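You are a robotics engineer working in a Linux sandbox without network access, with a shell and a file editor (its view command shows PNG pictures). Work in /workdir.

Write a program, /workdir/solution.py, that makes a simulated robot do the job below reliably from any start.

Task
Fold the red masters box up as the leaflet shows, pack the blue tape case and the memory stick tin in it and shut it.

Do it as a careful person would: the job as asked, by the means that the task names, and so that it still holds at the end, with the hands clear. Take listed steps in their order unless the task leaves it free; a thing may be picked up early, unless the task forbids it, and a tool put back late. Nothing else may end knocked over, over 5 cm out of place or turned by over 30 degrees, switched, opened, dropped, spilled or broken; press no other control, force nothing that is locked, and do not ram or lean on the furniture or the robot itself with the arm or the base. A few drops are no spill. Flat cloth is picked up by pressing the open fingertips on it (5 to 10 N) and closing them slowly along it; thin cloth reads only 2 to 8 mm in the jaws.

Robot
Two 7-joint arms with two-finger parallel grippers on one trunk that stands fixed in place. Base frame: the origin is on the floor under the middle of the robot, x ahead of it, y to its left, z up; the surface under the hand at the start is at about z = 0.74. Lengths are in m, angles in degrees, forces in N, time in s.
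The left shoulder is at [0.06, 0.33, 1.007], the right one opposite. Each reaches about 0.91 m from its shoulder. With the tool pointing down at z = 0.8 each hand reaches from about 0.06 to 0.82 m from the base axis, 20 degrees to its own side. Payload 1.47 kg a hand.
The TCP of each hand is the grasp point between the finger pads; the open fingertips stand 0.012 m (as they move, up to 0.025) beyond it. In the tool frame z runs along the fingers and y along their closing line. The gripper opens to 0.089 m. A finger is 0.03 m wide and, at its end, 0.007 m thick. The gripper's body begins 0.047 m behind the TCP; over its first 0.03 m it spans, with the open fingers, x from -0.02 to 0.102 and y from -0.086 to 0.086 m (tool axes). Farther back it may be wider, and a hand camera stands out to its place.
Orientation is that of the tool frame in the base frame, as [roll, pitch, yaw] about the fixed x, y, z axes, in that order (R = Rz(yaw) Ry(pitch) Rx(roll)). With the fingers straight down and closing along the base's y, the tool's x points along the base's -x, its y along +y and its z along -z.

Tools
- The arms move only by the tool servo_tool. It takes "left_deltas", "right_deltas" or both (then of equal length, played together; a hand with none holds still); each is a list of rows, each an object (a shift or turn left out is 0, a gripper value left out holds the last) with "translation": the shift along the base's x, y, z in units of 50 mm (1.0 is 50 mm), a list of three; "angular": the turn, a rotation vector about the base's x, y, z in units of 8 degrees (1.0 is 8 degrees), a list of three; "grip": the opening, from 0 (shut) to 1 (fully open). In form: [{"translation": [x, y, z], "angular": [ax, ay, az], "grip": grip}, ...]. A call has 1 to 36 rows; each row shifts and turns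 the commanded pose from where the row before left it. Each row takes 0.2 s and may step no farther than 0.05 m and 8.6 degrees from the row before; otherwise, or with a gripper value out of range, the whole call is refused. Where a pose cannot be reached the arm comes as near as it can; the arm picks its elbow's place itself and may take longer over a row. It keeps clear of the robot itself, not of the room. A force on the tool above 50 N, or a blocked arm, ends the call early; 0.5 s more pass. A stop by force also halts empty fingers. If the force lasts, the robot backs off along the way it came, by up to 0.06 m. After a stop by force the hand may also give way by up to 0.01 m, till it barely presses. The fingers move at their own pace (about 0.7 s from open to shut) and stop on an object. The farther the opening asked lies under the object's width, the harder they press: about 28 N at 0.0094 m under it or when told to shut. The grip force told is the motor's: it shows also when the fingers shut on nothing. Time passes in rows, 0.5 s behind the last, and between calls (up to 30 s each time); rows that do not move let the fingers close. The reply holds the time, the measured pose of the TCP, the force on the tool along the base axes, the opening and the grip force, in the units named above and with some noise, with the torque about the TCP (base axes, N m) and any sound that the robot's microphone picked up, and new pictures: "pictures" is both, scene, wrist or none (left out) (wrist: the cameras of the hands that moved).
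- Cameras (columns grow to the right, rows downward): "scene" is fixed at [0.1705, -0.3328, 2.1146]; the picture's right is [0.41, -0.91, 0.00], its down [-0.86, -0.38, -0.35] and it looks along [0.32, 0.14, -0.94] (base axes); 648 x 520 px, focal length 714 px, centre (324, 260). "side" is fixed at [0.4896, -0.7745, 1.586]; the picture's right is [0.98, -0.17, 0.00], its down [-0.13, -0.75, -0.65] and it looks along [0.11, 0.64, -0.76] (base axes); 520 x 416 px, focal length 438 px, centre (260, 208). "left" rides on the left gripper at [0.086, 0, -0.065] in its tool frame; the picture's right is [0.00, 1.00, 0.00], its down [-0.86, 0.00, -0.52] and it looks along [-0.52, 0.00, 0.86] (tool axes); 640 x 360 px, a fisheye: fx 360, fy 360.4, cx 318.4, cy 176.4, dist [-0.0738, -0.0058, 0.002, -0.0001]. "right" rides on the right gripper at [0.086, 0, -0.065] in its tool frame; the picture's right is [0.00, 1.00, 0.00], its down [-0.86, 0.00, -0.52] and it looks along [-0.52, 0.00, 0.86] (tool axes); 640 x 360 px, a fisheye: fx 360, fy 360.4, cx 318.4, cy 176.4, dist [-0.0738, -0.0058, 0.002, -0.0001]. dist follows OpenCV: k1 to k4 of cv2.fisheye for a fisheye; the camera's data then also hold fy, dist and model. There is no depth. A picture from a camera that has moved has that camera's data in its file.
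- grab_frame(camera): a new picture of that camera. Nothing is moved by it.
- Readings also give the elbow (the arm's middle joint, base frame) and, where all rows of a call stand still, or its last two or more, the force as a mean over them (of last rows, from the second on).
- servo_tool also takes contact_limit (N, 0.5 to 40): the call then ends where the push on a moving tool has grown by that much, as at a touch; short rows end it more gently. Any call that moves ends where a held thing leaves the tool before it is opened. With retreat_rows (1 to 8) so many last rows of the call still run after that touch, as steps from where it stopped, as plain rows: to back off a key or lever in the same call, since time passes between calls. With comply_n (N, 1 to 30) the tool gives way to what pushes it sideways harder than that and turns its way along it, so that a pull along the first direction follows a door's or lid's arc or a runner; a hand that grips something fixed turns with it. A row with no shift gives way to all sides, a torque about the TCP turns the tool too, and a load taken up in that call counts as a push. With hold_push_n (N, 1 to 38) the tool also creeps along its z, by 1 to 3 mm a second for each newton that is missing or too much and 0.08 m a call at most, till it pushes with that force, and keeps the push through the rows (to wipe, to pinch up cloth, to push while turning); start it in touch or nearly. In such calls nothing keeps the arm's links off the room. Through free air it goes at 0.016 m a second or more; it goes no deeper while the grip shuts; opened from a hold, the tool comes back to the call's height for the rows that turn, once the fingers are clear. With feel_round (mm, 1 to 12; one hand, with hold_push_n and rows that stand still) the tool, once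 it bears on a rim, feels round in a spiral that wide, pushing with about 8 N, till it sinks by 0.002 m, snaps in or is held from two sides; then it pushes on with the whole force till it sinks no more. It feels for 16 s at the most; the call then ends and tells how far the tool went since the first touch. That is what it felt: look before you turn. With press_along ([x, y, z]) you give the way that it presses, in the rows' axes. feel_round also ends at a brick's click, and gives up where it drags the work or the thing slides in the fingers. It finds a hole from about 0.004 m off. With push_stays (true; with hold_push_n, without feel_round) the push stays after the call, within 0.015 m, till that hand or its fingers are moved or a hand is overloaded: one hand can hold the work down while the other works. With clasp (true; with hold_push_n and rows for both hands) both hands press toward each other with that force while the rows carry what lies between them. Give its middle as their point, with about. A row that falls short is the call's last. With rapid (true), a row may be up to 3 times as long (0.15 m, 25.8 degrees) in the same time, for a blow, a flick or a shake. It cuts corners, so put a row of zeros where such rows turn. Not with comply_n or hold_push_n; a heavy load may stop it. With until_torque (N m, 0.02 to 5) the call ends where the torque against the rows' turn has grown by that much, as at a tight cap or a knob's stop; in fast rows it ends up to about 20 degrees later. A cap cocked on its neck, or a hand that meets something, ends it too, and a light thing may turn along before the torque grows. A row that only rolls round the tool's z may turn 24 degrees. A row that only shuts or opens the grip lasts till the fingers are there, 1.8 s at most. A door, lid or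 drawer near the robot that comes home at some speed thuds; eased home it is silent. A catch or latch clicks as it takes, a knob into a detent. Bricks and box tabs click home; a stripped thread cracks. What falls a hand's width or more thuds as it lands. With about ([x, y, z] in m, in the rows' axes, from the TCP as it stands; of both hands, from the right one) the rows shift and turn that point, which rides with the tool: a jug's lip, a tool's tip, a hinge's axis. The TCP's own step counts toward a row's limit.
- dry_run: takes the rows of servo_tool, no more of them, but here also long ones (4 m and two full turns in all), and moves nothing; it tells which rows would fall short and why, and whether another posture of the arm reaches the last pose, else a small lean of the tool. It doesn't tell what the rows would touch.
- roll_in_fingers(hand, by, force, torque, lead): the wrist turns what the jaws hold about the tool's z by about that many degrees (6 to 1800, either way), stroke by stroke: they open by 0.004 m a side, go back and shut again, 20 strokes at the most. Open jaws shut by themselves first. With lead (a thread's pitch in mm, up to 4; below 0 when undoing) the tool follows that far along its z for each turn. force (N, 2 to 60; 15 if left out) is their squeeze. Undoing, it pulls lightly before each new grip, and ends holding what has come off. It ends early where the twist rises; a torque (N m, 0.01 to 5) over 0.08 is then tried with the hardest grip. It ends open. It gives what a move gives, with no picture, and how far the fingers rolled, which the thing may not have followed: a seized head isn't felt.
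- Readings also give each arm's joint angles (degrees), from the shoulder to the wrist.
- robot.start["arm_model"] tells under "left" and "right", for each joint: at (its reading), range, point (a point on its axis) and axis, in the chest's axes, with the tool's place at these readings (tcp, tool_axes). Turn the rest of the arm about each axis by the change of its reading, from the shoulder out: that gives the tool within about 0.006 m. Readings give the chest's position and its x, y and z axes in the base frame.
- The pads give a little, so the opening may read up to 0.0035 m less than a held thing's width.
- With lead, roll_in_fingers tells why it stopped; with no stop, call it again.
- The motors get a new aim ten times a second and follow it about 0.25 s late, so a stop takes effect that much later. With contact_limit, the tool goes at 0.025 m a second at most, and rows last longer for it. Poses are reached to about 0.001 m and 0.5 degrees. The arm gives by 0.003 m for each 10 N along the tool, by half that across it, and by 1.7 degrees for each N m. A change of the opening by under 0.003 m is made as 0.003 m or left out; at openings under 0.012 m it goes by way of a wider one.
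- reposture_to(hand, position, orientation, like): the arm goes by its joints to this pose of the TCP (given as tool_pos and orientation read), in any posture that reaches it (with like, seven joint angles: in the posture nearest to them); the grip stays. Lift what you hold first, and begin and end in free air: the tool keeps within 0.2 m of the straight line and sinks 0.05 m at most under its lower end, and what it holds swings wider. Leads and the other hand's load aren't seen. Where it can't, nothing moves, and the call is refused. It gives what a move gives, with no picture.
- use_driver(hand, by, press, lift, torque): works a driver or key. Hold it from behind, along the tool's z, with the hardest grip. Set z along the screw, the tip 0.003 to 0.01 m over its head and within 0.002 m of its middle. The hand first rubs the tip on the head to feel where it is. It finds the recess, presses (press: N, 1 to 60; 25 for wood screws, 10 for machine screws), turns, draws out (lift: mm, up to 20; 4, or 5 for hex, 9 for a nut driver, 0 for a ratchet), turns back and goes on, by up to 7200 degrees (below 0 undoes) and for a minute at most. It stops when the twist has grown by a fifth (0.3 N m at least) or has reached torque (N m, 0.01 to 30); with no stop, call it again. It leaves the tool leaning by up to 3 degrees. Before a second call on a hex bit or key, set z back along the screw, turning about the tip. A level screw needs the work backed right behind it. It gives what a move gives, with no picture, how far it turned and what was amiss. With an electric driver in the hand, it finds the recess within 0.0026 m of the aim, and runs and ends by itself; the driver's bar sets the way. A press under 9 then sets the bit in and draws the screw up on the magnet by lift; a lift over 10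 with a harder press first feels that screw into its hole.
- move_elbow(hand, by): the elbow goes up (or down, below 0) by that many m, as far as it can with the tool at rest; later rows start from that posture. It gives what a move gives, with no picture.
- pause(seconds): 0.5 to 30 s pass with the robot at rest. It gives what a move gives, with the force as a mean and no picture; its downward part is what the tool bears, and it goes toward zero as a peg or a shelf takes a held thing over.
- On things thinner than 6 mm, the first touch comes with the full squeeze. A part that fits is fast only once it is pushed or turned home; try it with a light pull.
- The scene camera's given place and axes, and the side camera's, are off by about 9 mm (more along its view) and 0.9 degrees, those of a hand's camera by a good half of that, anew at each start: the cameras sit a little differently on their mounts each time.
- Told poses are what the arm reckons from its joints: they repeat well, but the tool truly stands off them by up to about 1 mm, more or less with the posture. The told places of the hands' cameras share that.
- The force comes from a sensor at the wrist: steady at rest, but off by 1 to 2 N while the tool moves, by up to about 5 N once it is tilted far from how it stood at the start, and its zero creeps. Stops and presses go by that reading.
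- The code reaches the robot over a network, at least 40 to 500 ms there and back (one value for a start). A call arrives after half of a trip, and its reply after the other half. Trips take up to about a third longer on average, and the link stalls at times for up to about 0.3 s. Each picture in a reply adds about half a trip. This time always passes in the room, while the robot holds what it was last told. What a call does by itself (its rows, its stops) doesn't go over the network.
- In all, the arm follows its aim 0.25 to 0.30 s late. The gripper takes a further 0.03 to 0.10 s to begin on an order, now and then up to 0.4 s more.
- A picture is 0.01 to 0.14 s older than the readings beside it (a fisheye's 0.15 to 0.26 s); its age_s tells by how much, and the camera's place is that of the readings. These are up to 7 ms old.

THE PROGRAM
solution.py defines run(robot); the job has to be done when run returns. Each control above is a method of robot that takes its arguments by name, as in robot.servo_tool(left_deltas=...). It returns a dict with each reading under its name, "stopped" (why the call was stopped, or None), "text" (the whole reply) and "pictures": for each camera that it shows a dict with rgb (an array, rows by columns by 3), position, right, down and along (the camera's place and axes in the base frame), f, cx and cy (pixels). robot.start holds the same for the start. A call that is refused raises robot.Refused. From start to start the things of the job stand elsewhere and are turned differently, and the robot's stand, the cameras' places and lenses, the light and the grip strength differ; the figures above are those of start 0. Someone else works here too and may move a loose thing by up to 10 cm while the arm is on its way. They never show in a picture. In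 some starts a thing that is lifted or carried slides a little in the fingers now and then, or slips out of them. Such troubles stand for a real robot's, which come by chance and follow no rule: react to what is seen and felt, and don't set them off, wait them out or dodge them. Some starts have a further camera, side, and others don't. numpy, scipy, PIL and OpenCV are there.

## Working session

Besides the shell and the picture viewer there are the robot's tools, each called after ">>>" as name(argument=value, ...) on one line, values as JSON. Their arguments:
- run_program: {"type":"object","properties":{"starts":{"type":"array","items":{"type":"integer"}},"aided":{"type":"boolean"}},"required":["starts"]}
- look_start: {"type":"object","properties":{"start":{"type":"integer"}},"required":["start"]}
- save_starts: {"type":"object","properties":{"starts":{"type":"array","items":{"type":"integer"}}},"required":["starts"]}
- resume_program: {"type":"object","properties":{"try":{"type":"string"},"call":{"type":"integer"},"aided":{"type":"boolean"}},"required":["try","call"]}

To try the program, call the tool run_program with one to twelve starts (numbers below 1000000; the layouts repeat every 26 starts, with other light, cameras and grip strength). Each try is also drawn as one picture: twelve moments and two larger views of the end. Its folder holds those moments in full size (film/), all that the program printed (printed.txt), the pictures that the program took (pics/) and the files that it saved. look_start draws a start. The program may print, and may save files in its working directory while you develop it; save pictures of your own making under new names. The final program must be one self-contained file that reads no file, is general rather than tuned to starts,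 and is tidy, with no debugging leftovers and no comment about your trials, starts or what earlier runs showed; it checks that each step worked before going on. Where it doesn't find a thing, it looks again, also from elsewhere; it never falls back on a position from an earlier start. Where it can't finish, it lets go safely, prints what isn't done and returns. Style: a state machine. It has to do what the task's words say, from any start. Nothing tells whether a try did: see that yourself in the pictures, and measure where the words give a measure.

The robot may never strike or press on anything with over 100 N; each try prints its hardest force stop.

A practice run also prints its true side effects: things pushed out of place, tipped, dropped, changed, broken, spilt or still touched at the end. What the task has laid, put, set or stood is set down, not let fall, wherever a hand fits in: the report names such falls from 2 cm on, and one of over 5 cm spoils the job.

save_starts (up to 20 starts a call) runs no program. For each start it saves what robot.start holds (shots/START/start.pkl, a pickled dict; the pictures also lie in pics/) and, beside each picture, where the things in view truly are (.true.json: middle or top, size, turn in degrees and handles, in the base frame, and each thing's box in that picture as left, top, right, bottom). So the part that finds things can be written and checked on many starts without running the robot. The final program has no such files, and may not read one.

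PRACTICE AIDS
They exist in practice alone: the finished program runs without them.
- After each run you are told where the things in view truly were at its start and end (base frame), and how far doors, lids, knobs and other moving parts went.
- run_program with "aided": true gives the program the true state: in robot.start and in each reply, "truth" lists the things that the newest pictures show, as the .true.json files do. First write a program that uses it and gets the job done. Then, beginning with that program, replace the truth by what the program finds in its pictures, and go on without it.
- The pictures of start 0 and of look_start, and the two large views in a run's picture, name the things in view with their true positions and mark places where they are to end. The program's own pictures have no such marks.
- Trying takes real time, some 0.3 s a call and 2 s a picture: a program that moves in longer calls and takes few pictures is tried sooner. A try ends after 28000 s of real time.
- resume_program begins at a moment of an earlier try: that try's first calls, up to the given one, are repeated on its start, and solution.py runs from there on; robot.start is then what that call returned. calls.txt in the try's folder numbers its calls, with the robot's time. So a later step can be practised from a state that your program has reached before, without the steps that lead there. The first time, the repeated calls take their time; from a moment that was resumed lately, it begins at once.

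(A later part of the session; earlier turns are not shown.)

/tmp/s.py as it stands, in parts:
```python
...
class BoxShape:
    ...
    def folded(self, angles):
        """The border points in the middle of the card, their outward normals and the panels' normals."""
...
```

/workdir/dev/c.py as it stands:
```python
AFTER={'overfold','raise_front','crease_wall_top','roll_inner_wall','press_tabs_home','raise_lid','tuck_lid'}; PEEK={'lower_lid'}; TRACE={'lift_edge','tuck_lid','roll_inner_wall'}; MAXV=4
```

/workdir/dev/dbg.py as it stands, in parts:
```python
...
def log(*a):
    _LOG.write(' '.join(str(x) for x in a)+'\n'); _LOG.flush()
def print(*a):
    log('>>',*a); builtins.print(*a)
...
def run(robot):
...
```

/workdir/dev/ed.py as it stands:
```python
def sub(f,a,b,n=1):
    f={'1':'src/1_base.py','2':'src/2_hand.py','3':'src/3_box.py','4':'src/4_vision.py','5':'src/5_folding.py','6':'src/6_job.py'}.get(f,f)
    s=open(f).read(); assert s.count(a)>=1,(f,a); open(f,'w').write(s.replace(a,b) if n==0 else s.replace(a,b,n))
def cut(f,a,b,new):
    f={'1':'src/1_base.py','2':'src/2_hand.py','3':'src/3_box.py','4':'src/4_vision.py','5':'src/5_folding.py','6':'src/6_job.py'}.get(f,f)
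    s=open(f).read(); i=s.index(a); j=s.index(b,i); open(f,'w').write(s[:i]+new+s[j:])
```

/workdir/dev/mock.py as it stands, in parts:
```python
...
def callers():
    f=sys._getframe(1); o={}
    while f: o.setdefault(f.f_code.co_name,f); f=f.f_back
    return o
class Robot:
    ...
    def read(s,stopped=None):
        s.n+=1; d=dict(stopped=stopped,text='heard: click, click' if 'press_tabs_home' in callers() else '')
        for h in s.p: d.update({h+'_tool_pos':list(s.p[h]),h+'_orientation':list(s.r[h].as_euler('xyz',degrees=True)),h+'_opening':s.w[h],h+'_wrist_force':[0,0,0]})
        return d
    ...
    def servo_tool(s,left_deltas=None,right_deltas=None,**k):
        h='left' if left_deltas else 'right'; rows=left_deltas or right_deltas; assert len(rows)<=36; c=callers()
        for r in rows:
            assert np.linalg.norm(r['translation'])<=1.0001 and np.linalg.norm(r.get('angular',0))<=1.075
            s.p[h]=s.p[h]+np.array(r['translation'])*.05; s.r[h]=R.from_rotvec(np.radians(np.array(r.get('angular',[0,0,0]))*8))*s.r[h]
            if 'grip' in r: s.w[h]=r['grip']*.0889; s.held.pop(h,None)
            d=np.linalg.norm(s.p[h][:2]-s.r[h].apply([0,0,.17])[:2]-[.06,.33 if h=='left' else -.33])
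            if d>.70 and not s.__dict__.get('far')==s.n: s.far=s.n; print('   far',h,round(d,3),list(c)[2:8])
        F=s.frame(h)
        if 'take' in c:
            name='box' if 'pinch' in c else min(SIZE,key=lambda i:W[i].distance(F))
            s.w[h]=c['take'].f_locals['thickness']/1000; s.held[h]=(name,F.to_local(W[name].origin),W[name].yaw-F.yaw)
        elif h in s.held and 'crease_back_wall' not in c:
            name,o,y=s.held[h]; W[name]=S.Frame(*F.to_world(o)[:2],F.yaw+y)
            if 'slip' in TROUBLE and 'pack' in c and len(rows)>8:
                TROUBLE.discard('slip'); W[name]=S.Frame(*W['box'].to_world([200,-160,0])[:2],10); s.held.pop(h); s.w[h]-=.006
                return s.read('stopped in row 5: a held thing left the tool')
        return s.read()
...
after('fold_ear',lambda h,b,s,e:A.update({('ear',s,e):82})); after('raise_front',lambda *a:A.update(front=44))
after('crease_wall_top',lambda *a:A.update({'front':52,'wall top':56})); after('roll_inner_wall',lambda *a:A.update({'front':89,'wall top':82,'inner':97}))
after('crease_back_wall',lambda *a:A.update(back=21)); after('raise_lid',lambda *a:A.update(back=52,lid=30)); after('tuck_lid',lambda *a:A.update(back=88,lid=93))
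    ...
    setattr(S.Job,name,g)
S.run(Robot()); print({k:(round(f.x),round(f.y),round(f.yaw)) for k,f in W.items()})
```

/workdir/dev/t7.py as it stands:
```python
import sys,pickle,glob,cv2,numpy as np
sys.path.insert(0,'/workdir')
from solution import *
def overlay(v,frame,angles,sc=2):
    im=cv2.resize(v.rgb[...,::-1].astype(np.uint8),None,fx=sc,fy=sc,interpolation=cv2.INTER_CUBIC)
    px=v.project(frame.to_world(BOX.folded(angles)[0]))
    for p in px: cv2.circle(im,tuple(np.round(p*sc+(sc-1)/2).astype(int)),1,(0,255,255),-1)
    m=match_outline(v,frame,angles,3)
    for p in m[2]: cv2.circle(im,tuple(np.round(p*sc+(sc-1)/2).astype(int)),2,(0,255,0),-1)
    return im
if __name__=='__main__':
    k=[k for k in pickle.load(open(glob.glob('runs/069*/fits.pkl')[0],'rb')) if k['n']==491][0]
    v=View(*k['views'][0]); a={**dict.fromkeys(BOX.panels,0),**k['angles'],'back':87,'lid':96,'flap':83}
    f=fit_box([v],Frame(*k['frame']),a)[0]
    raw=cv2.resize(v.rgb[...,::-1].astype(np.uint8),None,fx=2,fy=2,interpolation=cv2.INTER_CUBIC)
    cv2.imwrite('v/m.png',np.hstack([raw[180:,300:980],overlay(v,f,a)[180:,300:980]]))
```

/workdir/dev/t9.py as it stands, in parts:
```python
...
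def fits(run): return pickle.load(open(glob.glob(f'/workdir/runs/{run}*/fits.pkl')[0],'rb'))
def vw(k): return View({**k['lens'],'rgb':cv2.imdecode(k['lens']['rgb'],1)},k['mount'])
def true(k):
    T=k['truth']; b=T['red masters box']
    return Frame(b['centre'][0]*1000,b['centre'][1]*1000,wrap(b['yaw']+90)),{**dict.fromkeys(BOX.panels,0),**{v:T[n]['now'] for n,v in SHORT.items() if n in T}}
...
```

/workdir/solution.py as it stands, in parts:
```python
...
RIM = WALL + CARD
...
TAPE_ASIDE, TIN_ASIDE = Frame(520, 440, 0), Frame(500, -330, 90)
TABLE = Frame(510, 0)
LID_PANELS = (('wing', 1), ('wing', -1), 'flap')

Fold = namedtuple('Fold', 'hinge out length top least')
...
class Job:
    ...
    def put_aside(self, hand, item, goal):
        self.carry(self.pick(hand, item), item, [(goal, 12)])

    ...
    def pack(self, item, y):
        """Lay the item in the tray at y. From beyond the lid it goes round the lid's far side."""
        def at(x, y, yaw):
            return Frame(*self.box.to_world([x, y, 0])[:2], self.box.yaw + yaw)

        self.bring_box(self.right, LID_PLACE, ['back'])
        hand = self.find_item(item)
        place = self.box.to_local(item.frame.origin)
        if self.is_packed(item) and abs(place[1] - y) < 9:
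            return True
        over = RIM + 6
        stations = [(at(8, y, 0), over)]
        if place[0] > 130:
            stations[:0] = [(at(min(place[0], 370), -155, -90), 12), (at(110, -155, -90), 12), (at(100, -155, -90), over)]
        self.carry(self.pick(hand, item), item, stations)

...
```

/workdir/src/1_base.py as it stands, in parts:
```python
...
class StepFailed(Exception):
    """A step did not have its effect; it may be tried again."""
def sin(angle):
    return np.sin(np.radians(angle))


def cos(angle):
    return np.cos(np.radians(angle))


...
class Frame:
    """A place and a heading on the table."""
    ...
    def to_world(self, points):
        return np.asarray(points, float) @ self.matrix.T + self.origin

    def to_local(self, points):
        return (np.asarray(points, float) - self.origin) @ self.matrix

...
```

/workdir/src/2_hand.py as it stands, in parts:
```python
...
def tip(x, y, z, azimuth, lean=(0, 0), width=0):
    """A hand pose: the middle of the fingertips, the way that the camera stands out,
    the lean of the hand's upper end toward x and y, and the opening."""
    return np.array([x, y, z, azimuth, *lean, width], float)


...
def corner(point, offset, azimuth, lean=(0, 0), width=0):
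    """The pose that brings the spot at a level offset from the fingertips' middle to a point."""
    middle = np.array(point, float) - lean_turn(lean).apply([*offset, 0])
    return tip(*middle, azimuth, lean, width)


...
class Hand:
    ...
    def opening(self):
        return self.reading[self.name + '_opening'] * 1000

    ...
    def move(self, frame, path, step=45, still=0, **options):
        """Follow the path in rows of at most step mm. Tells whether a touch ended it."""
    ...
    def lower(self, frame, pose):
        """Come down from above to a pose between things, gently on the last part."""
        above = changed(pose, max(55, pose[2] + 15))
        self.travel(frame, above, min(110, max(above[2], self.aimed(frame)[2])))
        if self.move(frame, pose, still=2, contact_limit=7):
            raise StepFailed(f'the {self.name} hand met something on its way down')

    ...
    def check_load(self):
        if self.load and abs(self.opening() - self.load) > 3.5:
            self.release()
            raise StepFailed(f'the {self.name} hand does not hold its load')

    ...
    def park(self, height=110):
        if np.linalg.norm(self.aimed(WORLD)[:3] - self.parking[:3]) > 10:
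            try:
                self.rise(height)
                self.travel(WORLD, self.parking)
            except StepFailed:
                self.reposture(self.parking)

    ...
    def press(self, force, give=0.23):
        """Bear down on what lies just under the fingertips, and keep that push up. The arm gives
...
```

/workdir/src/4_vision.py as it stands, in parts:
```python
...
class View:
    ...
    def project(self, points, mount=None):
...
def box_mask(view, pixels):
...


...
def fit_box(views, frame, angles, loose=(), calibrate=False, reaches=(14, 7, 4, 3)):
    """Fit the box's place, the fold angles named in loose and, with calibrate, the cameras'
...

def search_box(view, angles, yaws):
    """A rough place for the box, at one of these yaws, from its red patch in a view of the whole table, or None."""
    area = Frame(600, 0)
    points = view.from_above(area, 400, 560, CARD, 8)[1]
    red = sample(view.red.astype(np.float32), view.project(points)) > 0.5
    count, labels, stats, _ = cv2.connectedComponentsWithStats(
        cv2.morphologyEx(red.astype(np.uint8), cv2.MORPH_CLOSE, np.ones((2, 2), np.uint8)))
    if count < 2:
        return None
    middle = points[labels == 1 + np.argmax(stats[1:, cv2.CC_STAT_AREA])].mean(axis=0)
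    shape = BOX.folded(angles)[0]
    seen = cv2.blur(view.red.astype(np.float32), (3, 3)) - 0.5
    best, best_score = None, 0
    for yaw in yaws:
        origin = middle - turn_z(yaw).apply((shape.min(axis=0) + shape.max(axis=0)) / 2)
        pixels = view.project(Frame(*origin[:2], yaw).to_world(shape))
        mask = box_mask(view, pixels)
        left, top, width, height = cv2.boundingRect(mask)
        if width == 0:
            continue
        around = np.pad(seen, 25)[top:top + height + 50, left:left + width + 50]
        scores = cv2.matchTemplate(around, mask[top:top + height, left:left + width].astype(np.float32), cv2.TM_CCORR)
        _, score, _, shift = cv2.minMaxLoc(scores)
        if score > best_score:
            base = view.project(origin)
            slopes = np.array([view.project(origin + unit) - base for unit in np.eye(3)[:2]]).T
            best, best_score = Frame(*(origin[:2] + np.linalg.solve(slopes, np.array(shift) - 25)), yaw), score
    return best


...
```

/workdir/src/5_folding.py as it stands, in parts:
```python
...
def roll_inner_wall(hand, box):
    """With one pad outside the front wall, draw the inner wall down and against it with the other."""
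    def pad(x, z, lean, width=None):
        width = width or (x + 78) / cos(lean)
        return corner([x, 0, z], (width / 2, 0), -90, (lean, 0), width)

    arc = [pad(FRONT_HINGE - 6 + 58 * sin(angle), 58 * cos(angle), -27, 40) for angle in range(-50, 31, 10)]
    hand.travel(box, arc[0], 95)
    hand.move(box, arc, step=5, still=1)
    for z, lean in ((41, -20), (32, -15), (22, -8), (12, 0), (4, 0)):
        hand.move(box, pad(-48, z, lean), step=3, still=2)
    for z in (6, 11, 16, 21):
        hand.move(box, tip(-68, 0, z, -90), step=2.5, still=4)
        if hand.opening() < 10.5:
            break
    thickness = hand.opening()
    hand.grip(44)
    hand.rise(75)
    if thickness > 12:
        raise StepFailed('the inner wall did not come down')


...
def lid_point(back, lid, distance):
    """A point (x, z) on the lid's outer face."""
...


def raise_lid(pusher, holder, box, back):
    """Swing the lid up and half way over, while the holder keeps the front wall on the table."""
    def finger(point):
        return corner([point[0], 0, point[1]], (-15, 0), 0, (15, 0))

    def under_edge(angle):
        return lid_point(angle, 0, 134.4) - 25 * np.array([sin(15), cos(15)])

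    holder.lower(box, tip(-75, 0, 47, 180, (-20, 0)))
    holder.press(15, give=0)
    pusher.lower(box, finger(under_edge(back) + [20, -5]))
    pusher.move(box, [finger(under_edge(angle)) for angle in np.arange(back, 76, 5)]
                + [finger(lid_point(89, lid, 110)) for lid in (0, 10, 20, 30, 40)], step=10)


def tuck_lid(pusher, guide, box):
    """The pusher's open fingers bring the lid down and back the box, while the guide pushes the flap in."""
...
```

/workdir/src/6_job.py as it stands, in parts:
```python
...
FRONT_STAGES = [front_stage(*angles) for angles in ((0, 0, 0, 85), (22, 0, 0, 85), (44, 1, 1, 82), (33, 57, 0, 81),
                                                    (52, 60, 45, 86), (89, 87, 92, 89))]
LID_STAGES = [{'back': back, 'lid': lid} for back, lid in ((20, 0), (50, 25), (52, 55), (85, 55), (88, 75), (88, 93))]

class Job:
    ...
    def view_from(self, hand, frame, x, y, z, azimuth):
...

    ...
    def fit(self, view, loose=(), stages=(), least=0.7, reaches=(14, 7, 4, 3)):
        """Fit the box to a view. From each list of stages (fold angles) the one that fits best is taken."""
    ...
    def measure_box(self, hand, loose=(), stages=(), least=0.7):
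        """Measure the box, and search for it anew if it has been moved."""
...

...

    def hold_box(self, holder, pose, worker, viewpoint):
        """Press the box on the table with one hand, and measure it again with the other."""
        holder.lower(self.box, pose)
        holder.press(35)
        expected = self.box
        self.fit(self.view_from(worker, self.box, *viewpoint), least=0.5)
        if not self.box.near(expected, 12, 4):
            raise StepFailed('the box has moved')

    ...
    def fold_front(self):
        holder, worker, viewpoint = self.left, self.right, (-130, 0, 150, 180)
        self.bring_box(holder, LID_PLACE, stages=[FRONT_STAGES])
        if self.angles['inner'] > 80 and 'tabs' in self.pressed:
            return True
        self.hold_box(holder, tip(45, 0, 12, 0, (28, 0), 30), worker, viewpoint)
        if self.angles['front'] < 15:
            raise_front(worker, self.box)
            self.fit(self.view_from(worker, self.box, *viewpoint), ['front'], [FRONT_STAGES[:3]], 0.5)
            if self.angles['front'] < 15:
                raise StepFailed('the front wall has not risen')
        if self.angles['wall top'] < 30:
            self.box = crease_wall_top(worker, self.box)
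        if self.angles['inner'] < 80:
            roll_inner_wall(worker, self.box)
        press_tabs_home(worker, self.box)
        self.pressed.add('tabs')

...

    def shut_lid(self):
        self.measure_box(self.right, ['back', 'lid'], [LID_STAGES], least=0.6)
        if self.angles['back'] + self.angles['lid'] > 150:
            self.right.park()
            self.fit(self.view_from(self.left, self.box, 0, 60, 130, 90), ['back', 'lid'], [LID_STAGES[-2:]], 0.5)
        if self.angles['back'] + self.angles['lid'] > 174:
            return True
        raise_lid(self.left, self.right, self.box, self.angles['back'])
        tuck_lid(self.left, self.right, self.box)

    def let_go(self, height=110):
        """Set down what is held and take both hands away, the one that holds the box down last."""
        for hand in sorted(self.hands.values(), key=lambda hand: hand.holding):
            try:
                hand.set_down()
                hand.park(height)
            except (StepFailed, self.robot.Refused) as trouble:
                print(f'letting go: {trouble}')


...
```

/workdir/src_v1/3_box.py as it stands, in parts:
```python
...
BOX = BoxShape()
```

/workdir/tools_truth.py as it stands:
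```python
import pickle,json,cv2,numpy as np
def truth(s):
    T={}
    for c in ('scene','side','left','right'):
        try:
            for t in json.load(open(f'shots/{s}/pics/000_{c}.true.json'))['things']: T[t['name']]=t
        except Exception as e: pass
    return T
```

```bash
cd /workdir; ./B; cat dev/t9.py; grep -h "crease_wall_/take\|take/grip\|crease_wall_" runs/084_start24/trace.txt runs/084_start12/trace.txt | awk '{print $1,$5,$(NF-15)}' | paste -s | cut -c1-1500; grep -h "pinch/take\|take/grip" runs/084_start10/trace.txt | sed 's/ J.*//' | cut -c1-160 | head
```

```text
import sys,pickle,glob,cv2,numpy as np
sys.path.insert(0,'/workdir')
from solution import *
from t7 import overlay
SHORT={'left side':('side',1),'right side':('side',-1),'left front ear':('ear',1,-1),'right front ear':('ear',-1,-1),'left back ear':('ear',1,1),'right back ear':('ear',-1,1),'front wall':'front','wall top':'wall top','inner wall':'inner','back wall':'back','lid':'lid','left lid wing':('wing',1),'right lid wing':('wing',-1),'lid flap':'flap'}
def fits(run): return pickle.load(open(glob.glob(f'/workdir/runs/{run}*/fits.pkl')[0],'rb'))
def vw(k): return View({**k['lens'],'rgb':cv2.imdecode(k['lens']['rgb'],1)},k['mount'])
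def true(k):
    T=k['truth']; b=T['red masters box']
    return Frame(b['centre'][0]*1000,b['centre'][1]*1000,wrap(b['yaw']+90)),{**dict.fromkeys(BOX.panels,0),**{v:T[n]['now'] for n,v in SHORT.items() if n in T}}
def show(L,sc=1.5,cols=2):
    ims=[]
    for run,n in L:
        k=[k for k in fits(run) if k['n']==n][0]; v=vw(k); F,a=true(k); f,_,c,s=fit_box([v],F,a); print(run,n,c,round(s,2),F.to_local(f.origin).round(1))
        ims.append(overlay(v,f,a,sc))
    while len(ims)%cols: ims.append(ims[0]*0)
    cv2.imwrite('/workdir/v/m.png',np.vstack([np.hstack(ims[i:i+cols]) for i in range(0,len(ims),cols)]))
if __name__=='__main__': show([(a.split(':')[0],int(a.split(':')[1])) for a in sys.argv[1:]],1.25)
30 take/grip -0.1]	46 take/grip 0.1]	103 take/grip 0.2]	222 take/grip -0.6]	232 crease_wall_/lower -0.7]	233 crease_wall_/lower -0.6]	235 take/grip -0.5]	237 crease_wall_/wait -0.9]	294 crease_wall_/lower -0.7]	295 crease_wall_/lower -0.7]	297 take/grip -0.4]	299 crease_wall_/wait 3.6]	335 take/grip -0.4]	467 take/grip -0.5]	486 take/grip -0.3]	30 take/grip -0.4]	46 take/grip -0.2]	99 take/grip -0.2]	219 take/grip -0.1]	242 crease_wall_/lower -0.7]	243 crease_wall_/lower -0.2]	245 take/grip 0.1]	247 crease_wall_/wait 4.4]	283 take/grip -0.1]	390 take/grip -0.4]	409 take/grip -0.1]
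32 82 servo L take/grip L[490.4 118.3  24.2] F[0.1 0.  0. ] w56.9 R[ 300.1 -449.6  244.4] F[-0.1 -0.2  0.1] w0.0
117 305 servo L take/grip L[600.3 -20.8  37.9] F[ 0.1  0.2 -0.5] w2.9 R[ 301.7 -449.5  244. ] F[-0.3 -0.1 -0.1] w0.0
247 670 servo L take/grip L[502.1 230.2  38.4] F[ 0.1  0.4 -0.5] w2.9 R[ 299.9 -450.2  243.6] F[ 0.4 -0.   0.6] w0.0
273 746 servo R take/grip L[508.5  22.4  31.6] F[-0.2  1.7 36.2] w33.1 R[ 512.7 -101.1   67.6] F[ 0.  -2.2  1.7] w3.2
311 833 servo R take/grip L[298.5 450.6 244.2] F[ 0.1  0.2 -0.8] w0.0 R[479.9 -94.7  42.3] F[0.2 0.  1.1] w9.5
451 1130 servo L take/grip L[525.  436.9  24.1] F[-0.8  0.4 -1.2] w57.2 R[ 299.7 -450.   244.4] F[ 0.2 -0.1  0.5] w0.0
470 1172 servo R take/grip L[300.4 450.2 244.3] F[-1.   0.2 -1.4] w0.0 R[ 543.4 -359.9   26.4] F[0.6 0.3 0.5] w43.6
```

```bash
cd /workdir; awk '$1>=32 && $1<=36' runs/084_start10/trace.txt | sed 's/ R\[.*//' | cut -c1-160; for d in runs/084_*; do grep -h "bring_box/slide" $d/trace.txt | sed 's/ R\[.*//' | awk '{printf "%s ",$NF}'; grep -h "crease_wall_/wait" $d/trace.txt | sed 's/ J.*//' | awk '{printf "c%s ",$NF}';  done; echo; cat > dev/t12.py <<'EOF'
from t9 import *
from multiprocessing import Pool
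cv2.setNumThreads(1)
def job(run):
    o=[]
    for k in fits(run):
        if k['who'][0]=='shut_lid':
            v=vw(k); F,a=true(k); a0={**k['angles'],'back':87.5,'lid':94}
            f,_,c,s=fit_box([v],Frame(*k['frame']),a0)
            o.append(f"shut {k['n']} {c} {s:.2f}")
        if k['who'][:2]==['hold_box','fold_front']:
            v=vw(k); F,a=true(k)
            o.append(f"FW{a['front']:.0f}:"+'/'.join(f"{fit_box([v],Frame(*k['frame']),{**k['angles'],**st})[3]*100:.0f}" for st in FRONT_STAGES))
    return run,o
if __name__=='__main__':
    runs=[p.split('/')[-2] for p in sorted(glob.glob('/workdir/runs/08[0-4]*/fits.pkl')+glob.glob('/workdir/runs/07[89]*/fits.pkl'))]
    with Pool(2) as P:
        for r in P.map(job,runs): print(*r)
EOF
cd dev; OMP_NUM_THREADS=1 python3 t12.py
```

```text
32 82 servo L take/grip L[490.4 118.3  24.2] F[0.1 0.  0. ] w56.9
33 82 servo L put_aside/carry L[489.9 118.5  35.7] F[-0.2  0.  -0.3] w56.9
34 86 servo L put_aside/carry L[521.1 441.   38.9] F[ 0.1 -1.1  5.3] w50.8
35 88 servo L release/grip L[521.3 441.2  39.2] F[ 0.2 -0.2  0.2] w64.8
36 90 servo L park/rise L[520.2 440.2 209.3] F[-0.4 -0.   0.5] w64.8
w2.9 w2.9 w2.9 w2.9 cw3.2 w2.6 w2.6 cw3.3 w2.9 w2.9 cw3.2 w2.8 w2.8 w2.8 cw3.2 w2.8 w2.8 cw3.2 w3.0 w3.0 cw3.3 w2.6 w2.6 cw2.6 w2.9 w2.9 cw0.0 cw3.2 w2.6 w2.6 cw3.3 
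078_start13 ['shut 512 159 0.98']
079_start11 ['FW0:97/62/38/39/64/46', 'FW51:50/51/32/38/97/65', 'FW52:49/50/33/41/98/65']
079_start5 ['FW0:98/62/38/36/65/43', 'shut 446 192 0.99']
079_start6 ['FW0:98/63/38/39/65/45', 'FW51:48/47/36/49/88/51', 'FW52:49/49/34/46/92/40']
079_start7 ['FW0:98/61/35/35/64/44', 'shut 450 151 0.85']
079_start8 ['FW0:92/60/38/39/73/49']
079_start9 ['FW0:98/60/33/35/64/46', 'shut 479 151 0.89']
080_start11 []
081_start11 []
082_start11 []
083_start12 []
083_start14 ['FW0:97/60/33/35/63/60', 'shut 480 132 0.95']
083_start15 ['FW0:98/62/36/39/66/45', 'shut 466 154 0.91']
083_start16 ['FW0:98/63/36/38/66/47', 'shut 485 151 0.94']
083_start17 ['FW0:90/61/44/47/67/51', 'shut 473 130 0.96']
083_start18 ['FW0:97/58/34/35/65/41', 'shut 460 145 0.98']
084_start10 ['FW0:97/59/30/30/61/38', 'shut 517 147 0.95']
084_start12 ['FW0:94/63/39/33/65/43', 'shut 454 141 0.91', 'shut 485 124 0.76']
084_start19 ['FW0:98/62/38/38/65/44', 'shut 468 160 0.98']
084_start20 ['FW0:94/61/35/36/63/42', 'shut 488 162 0.98']
084_start21 ['FW0:94/65/44/40/67/43', 'shut 455 150 0.86']
084_start22 ['FW0:97/62/34/36/62/43', 'shut 479 150 0.96']
084_start23 ['FW0:95/62/38/39/66/45', 'shut 451 136 0.93']
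084_start24 ['FW0:97/62/37/40/65/42', 'FW0:97/62/37/41/65/43', 'shut 529 165 0.94']
084_start25 ['FW0:98/60/35/35/64/66', 'shut 453 168 0.89']
```

```bash
cd /workdir; python3 - <<'EOF'
import sys; sys.path.insert(0,'dev')
from ed import *
sub('2',"if self.load and abs(self.opening() - self.load) > 3.5:","if self.load and abs(self.opening() - self.load) > min(3.5, 0.7 * self.load):")
sub('5',"    if thickness > 12:\n","    if not 5 < thickness < 12:\n")
sub('4',"def search_box(view",'''def stray_red(view, frame, angles):
    """The share of the box's red patch in a view that lies well outside its expected outline."""
    mask = box_mask(view, view.project(frame.to_world(BOX.folded(angles)[0])))
    labels = cv2.connectedComponents(view.red.astype(np.uint8))[1]
    patch = np.isin(labels, labels[view.red & (mask > 0)])
    return 1 - np.sum(patch & (cv2.dilate(mask, np.ones((15, 15))) > 0)) / max(1, np.sum(patch))


def search_box(view''')
sub('6','''    def hold_box(self, holder, pose, worker, viewpoint):''','''    def hold_box(self, holder, pose, worker, viewpoint, stages=()):''')
sub('6',"self.fit(self.view_from(worker, self.box, *viewpoint), least=0.5)","self.fit(self.view_from(worker, self.box, *viewpoint), stages=stages, least=0.5)")
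sub('6',"self.hold_box(holder, tip(45, 0, 12, 0, (28, 0), 30), worker, viewpoint)","self.hold_box(holder, tip(45, 0, 12, 0, (28, 0), 30), worker, viewpoint, [FRONT_STAGES])")
sub('6',"LID_STAGES = [{'back': back, 'lid': lid} for back, lid in ((20, 0), (50, 25), (52, 55), (85, 55), (88, 75), (88, 93))]",
"SHUT = {'back': 88, 'lid': 94}\nLID_STAGES = [{'back': back, 'lid': lid} for back, lid in ((20, 0), (50, 25), (52, 55), (85, 55), (88, 75))] + [SHUT]")
cut('6',"    def shut_lid(self):","    def let_go",'''    def shut_lid(self):
        self.measure_box(self.right, ['back', 'lid'], [LID_STAGES], least=0.6)
        if 'lid' in self.pressed:
            self.right.park()
            view = self.view_from(self.left, self.box, 0, 60, 130, 90)
            frame, angles, _, share = fit_box([view], self.box, {**self.angles, **SHUT})
            if share > 0.6 and stray_red(view, frame, angles) < 0.015:
                return True
            self.fit(view, ['back', 'lid'], [LID_STAGES[:-1]], 0.5)
        self.pressed.add('lid')
        raise_lid(self.left, self.right, self.box, self.angles['back'])
        tuck_lid(self.left, self.right, self.box)

''')
s=open('dev/t12.py').read()
s=s.replace('''o.append(f"shut {k['n']} {c} {s:.2f}")''','''o.append(f"{s:.2f} {stray_red(v,f,a0):.3f}")''').replace("if k['who'][:2]==['hold_box','fold_front']:","if 0:").replace("for r in P.map(job,runs): print(*r)","print(*[(r[0][:3]+r[0][9:],r[1]) for r in P.map(job,runs) if r[1]])")
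open('dev/t12.py','w').write(s)
EOF
./B; cd dev; OMP_NUM_THREADS=1 python3 t12.py; cat ../R
```

```text
('07813', ['0.98 0.000']) ('0795', ['0.99 0.000']) ('0797', ['0.85 0.000']) ('0799', ['0.89 0.000']) ('08314', ['0.95 0.000']) ('08315', ['0.91 0.000']) ('08316', ['0.94 0.000']) ('08317', ['0.96 0.000']) ('08318', ['0.98 0.000']) ('08410', ['0.95 0.000']) ('08412', ['0.91 0.000', '0.76 0.000']) ('08419', ['0.98 0.000']) ('08420', ['0.98 0.000']) ('08421', ['0.86 0.000']) ('08422', ['0.96 0.000']) ('08423', ['0.93 0.000']) ('08424', ['0.94 0.000']) ('08425', ['0.89 0.000'])
#!/usr/bin/env python3
# ./R run_prefix state : build solution.py to resume at that state of that run; prints the call number
import sys,glob,os
d=glob.glob(f'/workdir/runs/{sys.argv[1]}*')[0]; S=eval(open(d+'/saved.txt').read())[sys.argv[2]]
open('/workdir/dev/r.py','w').write('RESUME='+repr(S)+'\n'); os.system('/workdir/B dev/dbg.py dev/c.py dev/r.py'); print(os.path.basename(d),'call',S['call'], 'calls.txt has',len(open(d+'/calls.txt').readlines()))
```

```bash
cd /workdir; cp dev/c.py dev/c0.py; cat >> dev/c.py <<'EOF'

MAXV=6; PEEK=set(); TRACE=set()
_stray=stray_red
def stray_red(*a):
    r=_stray(*a); log('  stray',round(r,3)); return r
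_tuck=tuck_lid; _N=[0]
def tuck_lid(pusher,guide,box):
    _N[0]+=1
    if _N[0]==1: raise StepFailed('sabotage 1')
    if _N[0]==2:
        m=guide.move
        guide.move=lambda f,p,**k: m(f,[q-[max(0,q[0]+105),0,0,0,0,0,0] for q in np.atleast_2d(p)],**k)
        try: return _tuck(pusher,guide,box)
        finally: del guide.move
    return _tuck(pusher,guide,box)
EOF
./R 084_start22 shut_lid
```

```text
084_start22 call 419 calls.txt has 483
```

>>> resume_program(try="084_start22", call=419, aided=true)

```text
start 22: the program ran to its end; ended at 1250 s after 88 calls; force stops 0; side effects: none; picture: runs/085_start22/film.png
truly, at the start (base frame, m): red masters box middle [0.524, 0.113, 0.741], turned -79.0 degrees; blue tape case middle [0.506, 0.296, 0.748], turned -89.0 degrees; red masters box inside top [0.526, 0.113, 0.743], turned -79.0 degrees; memory stick tin middle [0.523, -0.189, 0.748], turned -89.0 degrees; red masters box left front ear middle [0.413, 0.204, 0.741], turned to 0.0 degrees (shut 90.0, open 0.0); red masters box left side middle [0.503, 0.222, 0.741], turned to 0.0 degrees (shut 90.0, open 0.0); red masters box front wall middle [0.435, 0.096, 0.741], turned to -0.0 degrees (shut 90.0, open 0.0); red masters box wall top middle [0.413, 0.092, 0.741], turned to 0.0 degrees (shut 90.0, open 0.0); red masters box inner wall middle [0.391, 0.088, 0.741], turned to 0.0 degrees (shut 90.0, open 0.0); red masters box left back ear middle [0.592, 0.238, 0.741], turned to 0.0 degrees (shut 90.0, open 0.0); red masters box back wall middle [0.613, 0.13, 0.741], turned to 0.0 degrees (shut 90.0, open 0.0); red masters box right front ear middle [0.454, -0.013, 0.741], turned to 0.0 degrees (shut 90.0, open 0.0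); red masters box right side middle [0.545, 0.004, 0.741], turned to 0.0 degrees (shut 90.0, open 0.0); red masters box left lid wing middle [0.681, 0.246, 0.741], turned to 0.0 degrees (shut 90.0, open 0.0); red masters box right back ear middle [0.633, 0.021, 0.741], turned to 0.0 degrees (shut 90.0, open 0.0); red masters box lid middle [0.697, 0.146, 0.741], turned to 0.0 degrees (shut 90.0, open 0.0)
truly, at the end (base frame, m): red masters box middle [0.525, -0.023, 0.741], turned -1.0 degrees; blue tape case middle [0.489, -0.013, 0.751], turned -90.0 degrees; red masters box inside top [0.525, -0.021, 0.743], turned -1.0 degrees; memory stick tin middle [0.564, -0.012, 0.751], turned -89.0 degrees
truly, parts that move: red masters box left front ear turns from 90 (shut) to 0 (open) degrees: 0 at the start, -33.9 to 140 on the way, 89.5 at the end; red masters box left side turns from 90 (shut) to 0 (open) degrees: 0 at the start, 0 to 147.7 on the way, 89 at the end; red masters box front wall turns from 90 (shut) to 0 (open) degrees: -0 at the start, -0 to 90.7 on the way, 89.2 at the end; red masters box wall top turns from 90 (shut) to 0 (open) degrees: 0 at the start, 0 to 100.1 on the way, 91.1 at the end; red masters box inner wall turns from 90 (shut) to 0 (open) degrees: 0 at the start, -0.8 to 108.4 on the way, 87.8 at the end; red masters box left back ear turns from 90 (shut) to 0 (open) degrees: 0 at the start, -33.8 to 146 on the way, 89.3 at the end; red masters box back wall turns from 90 (shut) to 0 (open) degrees: 0 at the start, -0.1 to 90.7 on the way, 88.1 at the end; red masters box right front ear turns from 90 (shut) to 0 (open) degrees: 0 at the start, -31.2 to 146.3 on the way, 89.5 at the end
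shut_lid: sabotage 1
The box is folded, packed and shut.
```

```bash
cd /workdir; cut -c1-150 runs/085_start22/log.txt; ls runs/085_start22/pics | grep left.png | tail -4;  python3 -c "
from PIL import Image
import glob
ps=sorted(glob.glob('runs/085_start22/pics/*left.png'))[-3:]
W=Image.new('RGB',(1280,720))
for i,p in enumerate(ps): W.paste(Image.open(p),((i%2)*640,(i//2)*360))
W.paste(Image.open(sorted(glob.glob('runs/085_start22/pics/*right.png'))[-1]),(640,360))
W.resize((960,540)).save('v/m.png')"
```

```text
[shut_lid] call 419 t=1023
  fit measure 421 err [-0.1 -1.6] 0.6 98/98/77/78/83/80 BW~19 LID~-1 | LS=89 RS=89 LF=90 RF=90 LB=81 RB=80 FW=89 WT=91 IW=88 BW=18 RW=95
  after raise_lid 429 BW=91 LID=38 LW=91 FL=71
>> shut_lid: sabotage 1
[shut_lid1] call 434 t=1060
  fit measure 436 err [ 0.5 -1.9] 0.8 99/98/76/79/82/81 BW~43 LID~15 | LB=84 RB=84 BW=42 LID=15
  fit shut_lid 441 err [-1.2  0.1] 0.3 98 0.72 | 
  stray 0.462
  fit shut_li 441 err [-1.2 -0.1] 0.4 99/99/71/34/86 BW~41 LID~18 | 
  after raise_lid 451 LB=81 RB=80 BW=18 LID=10 FL=72
  after tuck_lid 465 BW=22 LID=12
[shut_lid2] call 465 t=1136
  fit measure 469 err [ 0.  -1.7] 0.7 97/96/77/79/82/80 BW~24 LID~8 | FL=70
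  fit shut_lid 474 err [-1.3  0.2] 0.6 100 0.65 | 
  stray 0.467
  fit shut_li 474 err [-1.3 -0.1] 0.5 97/70/73/64/82 BW~24 LID~8 | 
  after raise_lid 482 BW=91 LID=38 FL=57
  after tuck_lid 494 LB=89 RB=89 BW=88 LID=93 FL=87
[shut_lid3] call 494 t=1217
  fit measure 498 err [0.1 0.7] 0.9 56/54/52/72/69/80 BW~89 LID~94 | 
  fit shut_lid 503 err [-0.5  2.1] 0.9 144 0.94 | 
  stray 0.0
>> The box is folded, packed and shut.
END LS=89 RS=89 LF=90 RF=90 LB=89 RB=89 FW=89 WT=91 IW=88 BW=88 LID=93 LW=90 RW=95 FL=87
calls 507 t 1249.6
495_left.png
529_left.png
558_left.png
```

View /workdir/v/m.png

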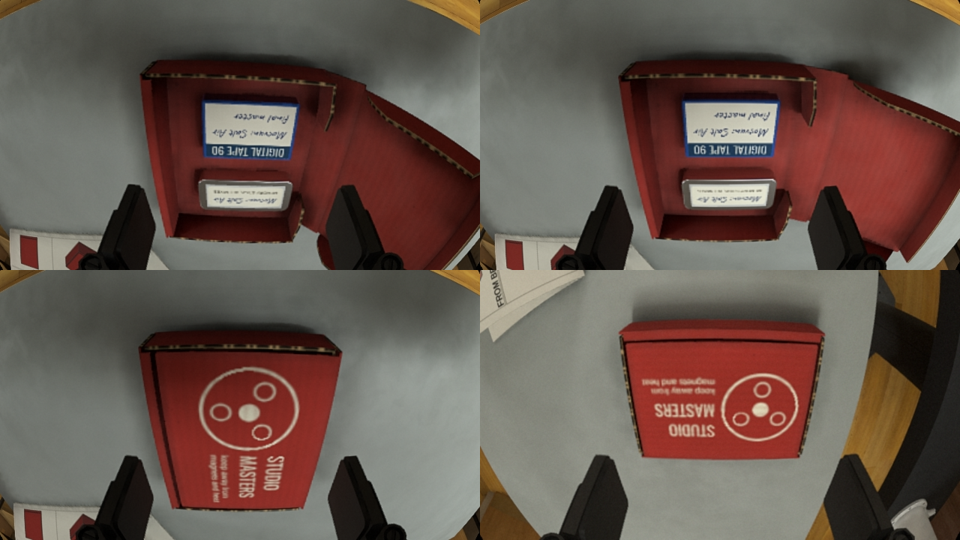

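```bash
cd /workdir; python3 - <<'EOF'
import sys; sys.path.insert(0,'dev')
from ed import *
cut('5',"def raise_lid(","def tuck_lid",'''def raise_lid(pusher, holder, box, back, lid):
    """Swing the lid up and half way over, while the holder keeps the front wall on the table."""
    def finger(point):
        return corner([point[0], 0, point[1]], (-15, 0), 0, (15, 0))

    under_edge = [lid_point(angle, lid, 134.4) - 25 * np.array([sin(15), cos(15)]) for angle in np.arange(back, 76 - lid, 5)]
    path = under_edge + [lid_point(89, angle, 110) for angle in (0, 10, 20, 30, 40)]
    pusher.park(190)
    holder.lower(box, tip(-75, 0, 47, 180, (-20, 0)))
    holder.press(15, give=0)
    pusher.lower(box, finger(path[0] + [20, -5]))
    pusher.move(box, [finger(point) for point in path], step=10)


''')
sub('6',"raise_lid(self.left, self.right, self.box, self.angles['back'])","raise_lid(self.left, self.right, self.box, self.angles['back'], self.angles['lid'])")
sub('6',"view = self.view_from(self.left, self.box, 0, 60, 130, 90)","view = self.view_from(self.left, self.box, 0, 60, 190, 90)")
EOF
./R 084_start22 shut_lid
```

```text
084_start22 call 419 calls.txt has 483
```

>>> resume_program(try="084_start22", call=419, aided=true)

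```text
start 22: the program ran to its end; ended at 1254 s after 90 calls; force stops 0; side effects: none; picture: runs/086_start22/film.png
truly, at the start (base frame, m): red masters box middle [0.524, 0.113, 0.741], turned -79.0 degrees; blue tape case middle [0.506, 0.296, 0.748], turned -89.0 degrees; red masters box inside top [0.526, 0.113, 0.743], turned -79.0 degrees; memory stick tin middle [0.523, -0.189, 0.748], turned -89.0 degrees; red masters box left front ear middle [0.413, 0.204, 0.741], turned to 0.0 degrees (shut 90.0, open 0.0); red masters box left side middle [0.503, 0.222, 0.741], turned to 0.0 degrees (shut 90.0, open 0.0); red masters box front wall middle [0.435, 0.096, 0.741], turned to -0.0 degrees (shut 90.0, open 0.0); red masters box wall top middle [0.413, 0.092, 0.741], turned to 0.0 degrees (shut 90.0, open 0.0); red masters box inner wall middle [0.391, 0.088, 0.741], turned to 0.0 degrees (shut 90.0, open 0.0); red masters box left back ear middle [0.592, 0.238, 0.741], turned to 0.0 degrees (shut 90.0, open 0.0); red masters box back wall middle [0.613, 0.13, 0.741], turned to 0.0 degrees (shut 90.0, open 0.0); red masters box right front ear middle [0.454, -0.013, 0.741], turned to 0.0 degrees (shut 90.0, open 0.0); red masters box right side middle [0.545, 0.004, 0.741], turned to 0.0 degrees (shut 90.0, open 0.0); red masters box left lid wing middle [0.681, 0.246, 0.741], turned to 0.0 degrees (shut 90.0, open 0.0); red masters box right back ear middle [0.633, 0.021, 0.741], turned to 0.0 degrees (shut 90.0, open 0.0); red masters box lid middle [0.697, 0.146, 0.741], turned to 0.0 degrees (shut 90.0, open 0.0)
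truly, at the end (base frame, m): red masters box middle [0.519, -0.019, 0.741], turned 2.0 degrees; blue tape case middle [0.484, -0.011, 0.751], turned -88.0 degrees; red masters box inside top [0.519, -0.017, 0.743], turned 2.0 degrees; memory stick tin middle [0.56, -0.008, 0.751], turned -88.0 degrees
truly, parts that move: red masters box left front ear turns from 90 (shut) to 0 (open) degrees: 0 at the start, 0 to 0 on the way, 0 at the end; red masters box left side turns from 90 (shut) to 0 (open) degrees: 0 at the start, 0 to 89.3 on the way, 89 at the end; red masters box front wall turns from 90 (shut) to 0 (open) degrees: -0 at the start, -0 to 89.2 on the way, 89.2 at the end; red masters box wall top turns from 90 (shut) to 0 (open) degrees: 0 at the start, 0 to 91.1 on the way, 91.1 at the end; red masters box inner wall turns from 90 (shut) to 0 (open) degrees: 0 at the start, 0 to 87.8 on the way, 87.8 at the end; red masters box left back ear turns from 90 (shut) to 0 (open) degrees: 0 at the start, 0 to 90.1 on the way, 89.2 at the end; red masters box back wall turns from 90 (shut) to 0 (open) degrees: 0 at the start, 0 to 90.7 on the way, 87.4 at the end; red masters box right front ear turns from 90 (shut) to 0 (open) degrees: 0 at the start, 0 to 0 on the way, 0 at the end
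shut_lid: sabotage 1
The box is folded, packed and shut.
```

```bash
cd /workdir; cut -c1-150 runs/086_start22/log.txt
```

```text
[shut_lid] call 419 t=1023
  fit measure 421 err [ 0.2 -1.7] 0.5 97/98/76/80/82/79 BW~19 LID~-0 | LS=89 RS=89 LB=81 RB=80 FW=89 WT=91 IW=88 BW=18 LW=91 RW=95 FL=71
  after raise_lid 429 LB=90 RB=90 BW=91 LID=38
>> shut_lid: sabotage 1
[shut_lid1] call 434 t=1061
  fit measure 436 err [ 0.4 -1.1] 0.8 99/98/73/78/82/80 BW~42 LID~13 | LB=84 RB=84 BW=41 LID=14
  fit shut_lid 441 err [-0.7  1.3] 0.8 101 0.69 | 
  stray 0.534
  fit shut_li 441 err [-0.8  1.2] 0.7 71/72/64/58/84 BW~95 LID~83 | 
  after raise_lid 451 
  after tuck_lid 465 LB=82 RB=82 BW=31 LID=12
[shut_lid2] call 465 t=1136
  fit measure 469 err [ 0.4 -1.5] 1.0 99/99/71/80/83/83 BW~31 LID~6 | BW=29 LID=10 FL=66
  fit shut_lid 474 err [-1.4  0.8] 1.0 100 0.65 | 
  stray 0.539
  fit shut_li 474 err [-1.3  0.7] 1.0 89/56/57/52/83 BW~39 LID~-3 | 
  after raise_lid 484 LB=90 RB=90 BW=91 LID=38
  after tuck_lid 496 BW=87 LID=93 FL=86
[shut_lid3] call 496 t=1221
  fit measure 500 err [0.5 0.3] 0.2 58/55/53/73/69/79 BW~88 LID~94 | 
  fit shut_lid 505 err [-0.1  2.2] -0.3 145 0.98 | 
  stray 0.0
>> The box is folded, packed and shut.
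END LS=89 RS=89 LB=89 RB=89 FW=89 WT=91 IW=88 BW=87 LID=93 LW=90 RW=95 FL=86
calls 509 t 1253.5
```

```bash
cd /workdir; python3 - <<'EOF'
import sys; sys.path.insert(0,'dev')
from ed import *
sub('6',"            self.fit(view, ['back', 'lid'], [LID_STAGES[:-1]], 0.5)\n","")
sub('6',"TABLE = Frame(510, 0)\n","TABLE = Frame(510, 0)\nLOW, OVER_RIM = 17, RIM + 6\n")
sub('6',"[(goal, 12)])","[(goal, LOW)])")
sub('6',"""        over = RIM + 6
        stations = [(at(8, y, 0), over)]
""","""        stations = [(at(8, y, 0), OVER_RIM)]
""")
sub('6',"""            stations[:0] = [(at(min(place[0], 370), -155, -90), 12), (at(110, -155, -90), 12), (at(100, -155, -90), over)]
""","""            stations[:0] = [(at(min(place[0], 370), -155, -90), LOW), (at(110, -155, -90), LOW),
                            (at(100, -155, -90), OVER_RIM)]
""")
EOF
cp dev/c0.py dev/c.py; sed -i 's/MAXV=4/MAXV=6/' dev/c.py; cat >> dev/c.py <<'EOF'

_stray=stray_red
def stray_red(*a):
    r=_stray(*a); log('  stray',round(r,3)); return r
EOF
./B; python3 -m pyflakes solution.py 2>&1 | head; timeout 400 python3 dev/mock.py 12 2>&1 | cut -c1-700 | head -5; ./B dev/dbg.py dev/c.py
```

```text
python3.13: No module named pyflakes
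survey 0; tape_away 22; tape_away 34; _tin_away 36; _tin_away 50; irst_side 52; irst_side 77; ight_side 84; ight_side 118; left_side 125; ight_ears 125; ight_ears 147; left_ears 157; left_ears 182; old_front 192; fold_front: the inner wall did not come down
old_front 244; fold_front: the inner wall did not come down
old_front 266; fold_front: the inner wall did not come down
old_front 288; fold_front: the inner wall did not come down
old_front 310; fold_front: the inner wall did not come down
```

```bash
cd /workdir; python3 - <<'EOF'
import sys; sys.path.insert(0,'dev')
from ed import *
sub('dev/mock.py',"        F=s.frame(h)\n","        F=s.frame(h)\n        if 'roll_inner_wall' in c: s.w[h]=max(s.w[h],.0095)\n")
sub('dev/mock.py',"A.update({'front':52,'wall top':56})","A.update({'front':34,'wall top':56})")
sub('dev/mock.py',"A.update({'front':89,'wall top':82,'inner':97})","A.update({'front':89,'wall top':88,'inner':91,('side',1):89,('side',-1):89,('ear',1,-1):89,('ear',-1,-1):89})")
EOF
./B; timeout 500 python3 dev/mock.py 12 2>&1 | cut -c1-700 | head -8; ./B dev/dbg.py dev/c.py
```

```text
survey 0; tape_away 22; tape_away 34; _tin_away 36; _tin_away 50; irst_side 52; irst_side 77; ight_side 84; ight_side 118; left_side 125; ight_ears 125; ight_ears 147; left_ears 157; left_ears 182; old_front 192; old_front 244; old_front 270; old_front 296; old_front 322; old_front 348; Not done: fold front, fold back wall, fold wings and flap, pack tape, pack tin, shut lid
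{'box': (510, -29, 90), 'tape': (521, 440, -180), 'tin': (501, -331, -270)}
```

```bash
cd /workdir; ./B; sed 's/^S.run(Robot())/_fb=S.fit_box\ndef fb(*a,**k):\n    r=_fb(*a,**k)\n    if "fold_front" in callers(): print(round(r[1]["front"]),r[2],round(r[3],2),end=" | ")\n    return r\nS.fit_box=fb; S.MOST_VISITS=3\nS.run(Robot())/' dev/mock.py > dev/mock2.py; timeout 500 python3 dev/mock2.py 12 2>&1 | cut -c170-1100 | head -3; ./B dev/dbg.py dev/c.py
```

```text
eft_ears 157; left_ears 182; old_front 192; 0 241 0.96 | 22 205 0.8 | 44 219 0.83 | 33 226 0.92 | 52 180 0.63 | 89 177 0.57 | 0 256 0.97 | 22 209 0.79 | 44 225 0.83 | 33 229 0.95 | 52 181 0.63 | 89 182 0.57 | 0 206 1.0 | 22 121 0.58 | 44 112 0.55 | 33 86 0.48 | 52 67 0.41 | 89 72 0.4 | 0 114 0.55 | 23 117 0.56 | 40 195 0.95 | old_front 244; 0 216 0.86 | 22 216 0.85 | 44 183 0.7 | 33 181 0.76 | 52 216 0.76 | 89 224 0.74 | 0 113 0.54 | 22 113 0.54 | 44 70 0.35 | 33 65 0.36 | 52 139 0.87 | 89 105 0.58 | old_front 270; 0 215 0.86 | 22 215 0.86 | 44 182 0.69 | 33 183 0.75 | 52 217 0.76 | 89 232 0.83 | 0 113 0.54 | 22 113 0.54 | 44 74 0.36 | 33 65 0.35 | 52 138 0.86 | 89 108 0.6 | Not done: fold front, fold back wall, fold wings and flap, pack tape, pack tin, shut lid
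```

```bash
cd /workdir; grep -n "roll_inner_wall\|def g(\*a)" -A1 dev/mock.py | cut -c1-260 | head -14
```

```text
34:        if 'roll_inner_wall' in c: s.w[h]=max(s.w[h],.0095)
35-        if 'take' in c:
--
66:    def g(*a):
67-        r=f(*a)
--
77:after('crease_wall_top',lambda *a:A.update({'front':34,'wall top':56})); after('roll_inner_wall',lambda *a:A.update({'front':89,'wall top':88,'inner':91,('side',1):89,('side',-1):89,('ear',1,-1):89,('ear',-1,-1):89}))
78-after('crease_back_wall',lambda *a:A.update(back=21)); after('raise_lid',lambda *a:A.update(back=52,lid=30)); after('tuck_lid',lambda *a:A.update(back=88,lid=93))
```

```bash
cd /workdir; ./B; sed -i 's/^    return r$/    if "fold_front" in callers() and r[1]["front"]==89: print(A.get("front"),A.get("inner"),end=" ")\n    return r/' dev/mock2.py; timeout 500 python3 dev/mock2.py 12 2>&1 | cut -c170-1100 | grep -o "89 [0-9]* [0-9.]* | [^ ]* [^ ]*" ; sed -n 64,72p dev/mock.py; ./B dev/dbg.py dev/c.py
```

```text
89 177 0.57 | None None
89 182 0.57 | None None
89 72 0.4 | None None
89 224 0.74 | 89 91
89 105 0.58 | 89 91
89 232 0.83 | 89 91
89 108 0.6 | 89 91
def after(name,effect):
    f=getattr(S,name)
    def g(*a):
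        r=f(*a)
        if name in TROUBLE: TROUBLE.discard(name); return r
        effect(*a); return r
    setattr(S,name,g)
def panel(hinge,out): return 'flap' if out[0] else ('wing' if hinge[0] else 'side',int(out[1]))
def over(h,b,hinge,out,l,az,top):
```

```bash
cd /workdir; ./B; sed -i 's/print(A.get("front"),A.get("inner"),end=" ")/cv2.imwrite(f"v\/mk{int(a[0][0].position[2]>260)}.png",a[0][0].rgb[...,::-1]); print(A if A.get("inner") else "")/' dev/mock2.py; timeout 500 python3 dev/mock2.py 12 2>&1 | tail -4 | cut -c1-400; python3 -c "
import cv2,numpy as np
cv2.imwrite('v/m.png',cv2.resize(np.hstack([cv2.imread('v/mk0.png'),cv2.imread('v/mk1.png')]),None,fx=.6,fy=.6))"; ./B dev/dbg.py dev/c.py
```

```text
old_front 270; 0 215 0.86 | 22 215 0.86 | 44 182 0.69 | 33 183 0.75 | 52 217 0.76 | 89 232 0.83 | {'floor': 0, ('side', 1): 89, ('ear', 1, 1): 82, ('ear', 1, -1): 89, ('side', -1): 89, ('ear', -1, 1): 82, ('ear', -1, -1): 89, 'front': 89, 'wall top': 88, 'inner': 91}
0 113 0.54 | 22 113 0.54 | 44 74 0.36 | 33 65 0.35 | 52 138 0.86 | 89 108 0.6 | {'floor': 0, ('side', 1): 89, ('ear', 1, 1): 82, ('ear', 1, -1): 89, ('side', -1): 89, ('ear', -1, 1): 82, ('ear', -1, -1): 89, 'front': 89, 'wall top': 88, 'inner': 91}
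Not done: fold front, fold back wall, fold wings and flap, pack tape, pack tin, shut lid
{'box': (510, -29, 90), 'tape': (521, 440, -180), 'tin': (501, -331, -270)}
```

View /workdir/v/m.png

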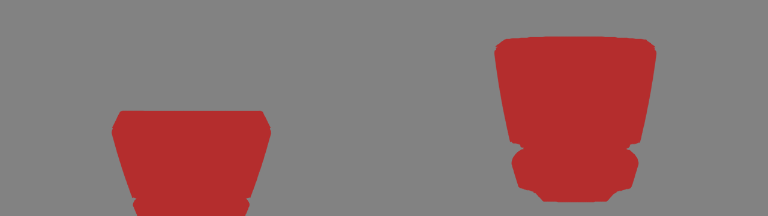

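```bash
cd /workdir; ./B; python3 - <<'EOF'
s=open('dev/mock.py').read().replace("S.run(Robot())","""_fb=S.fit_box
def fb(*a,**k):
    r=_fb(*a,**k)
    if "fold_front" in callers() and r[1]["front"]==89 and A.get('inner'):
        print('\\n',W['box'].to_local(r[0].origin).round(1),W['box'].to_local(a[1].origin).round(1),round(r[3],2),{k:round(v) for k,v in r[1].items() if abs(v-A.get(k,0))>3}); sys.exit()
    return r
S.fit_box=fb
S.run(Robot())""")
open('dev/mock2.py','w').write(s)
EOF
timeout 500 python3 dev/mock2.py 12 2>&1 | tail -1 | cut -c1-400; ./B dev/dbg.py dev/c.py
```

```text
 [ 0.5 -0.1  0. ] [1.8 0.4 0. ] 0.74 {('ear', 1, -1): 83, ('ear', -1, -1): 83}
```

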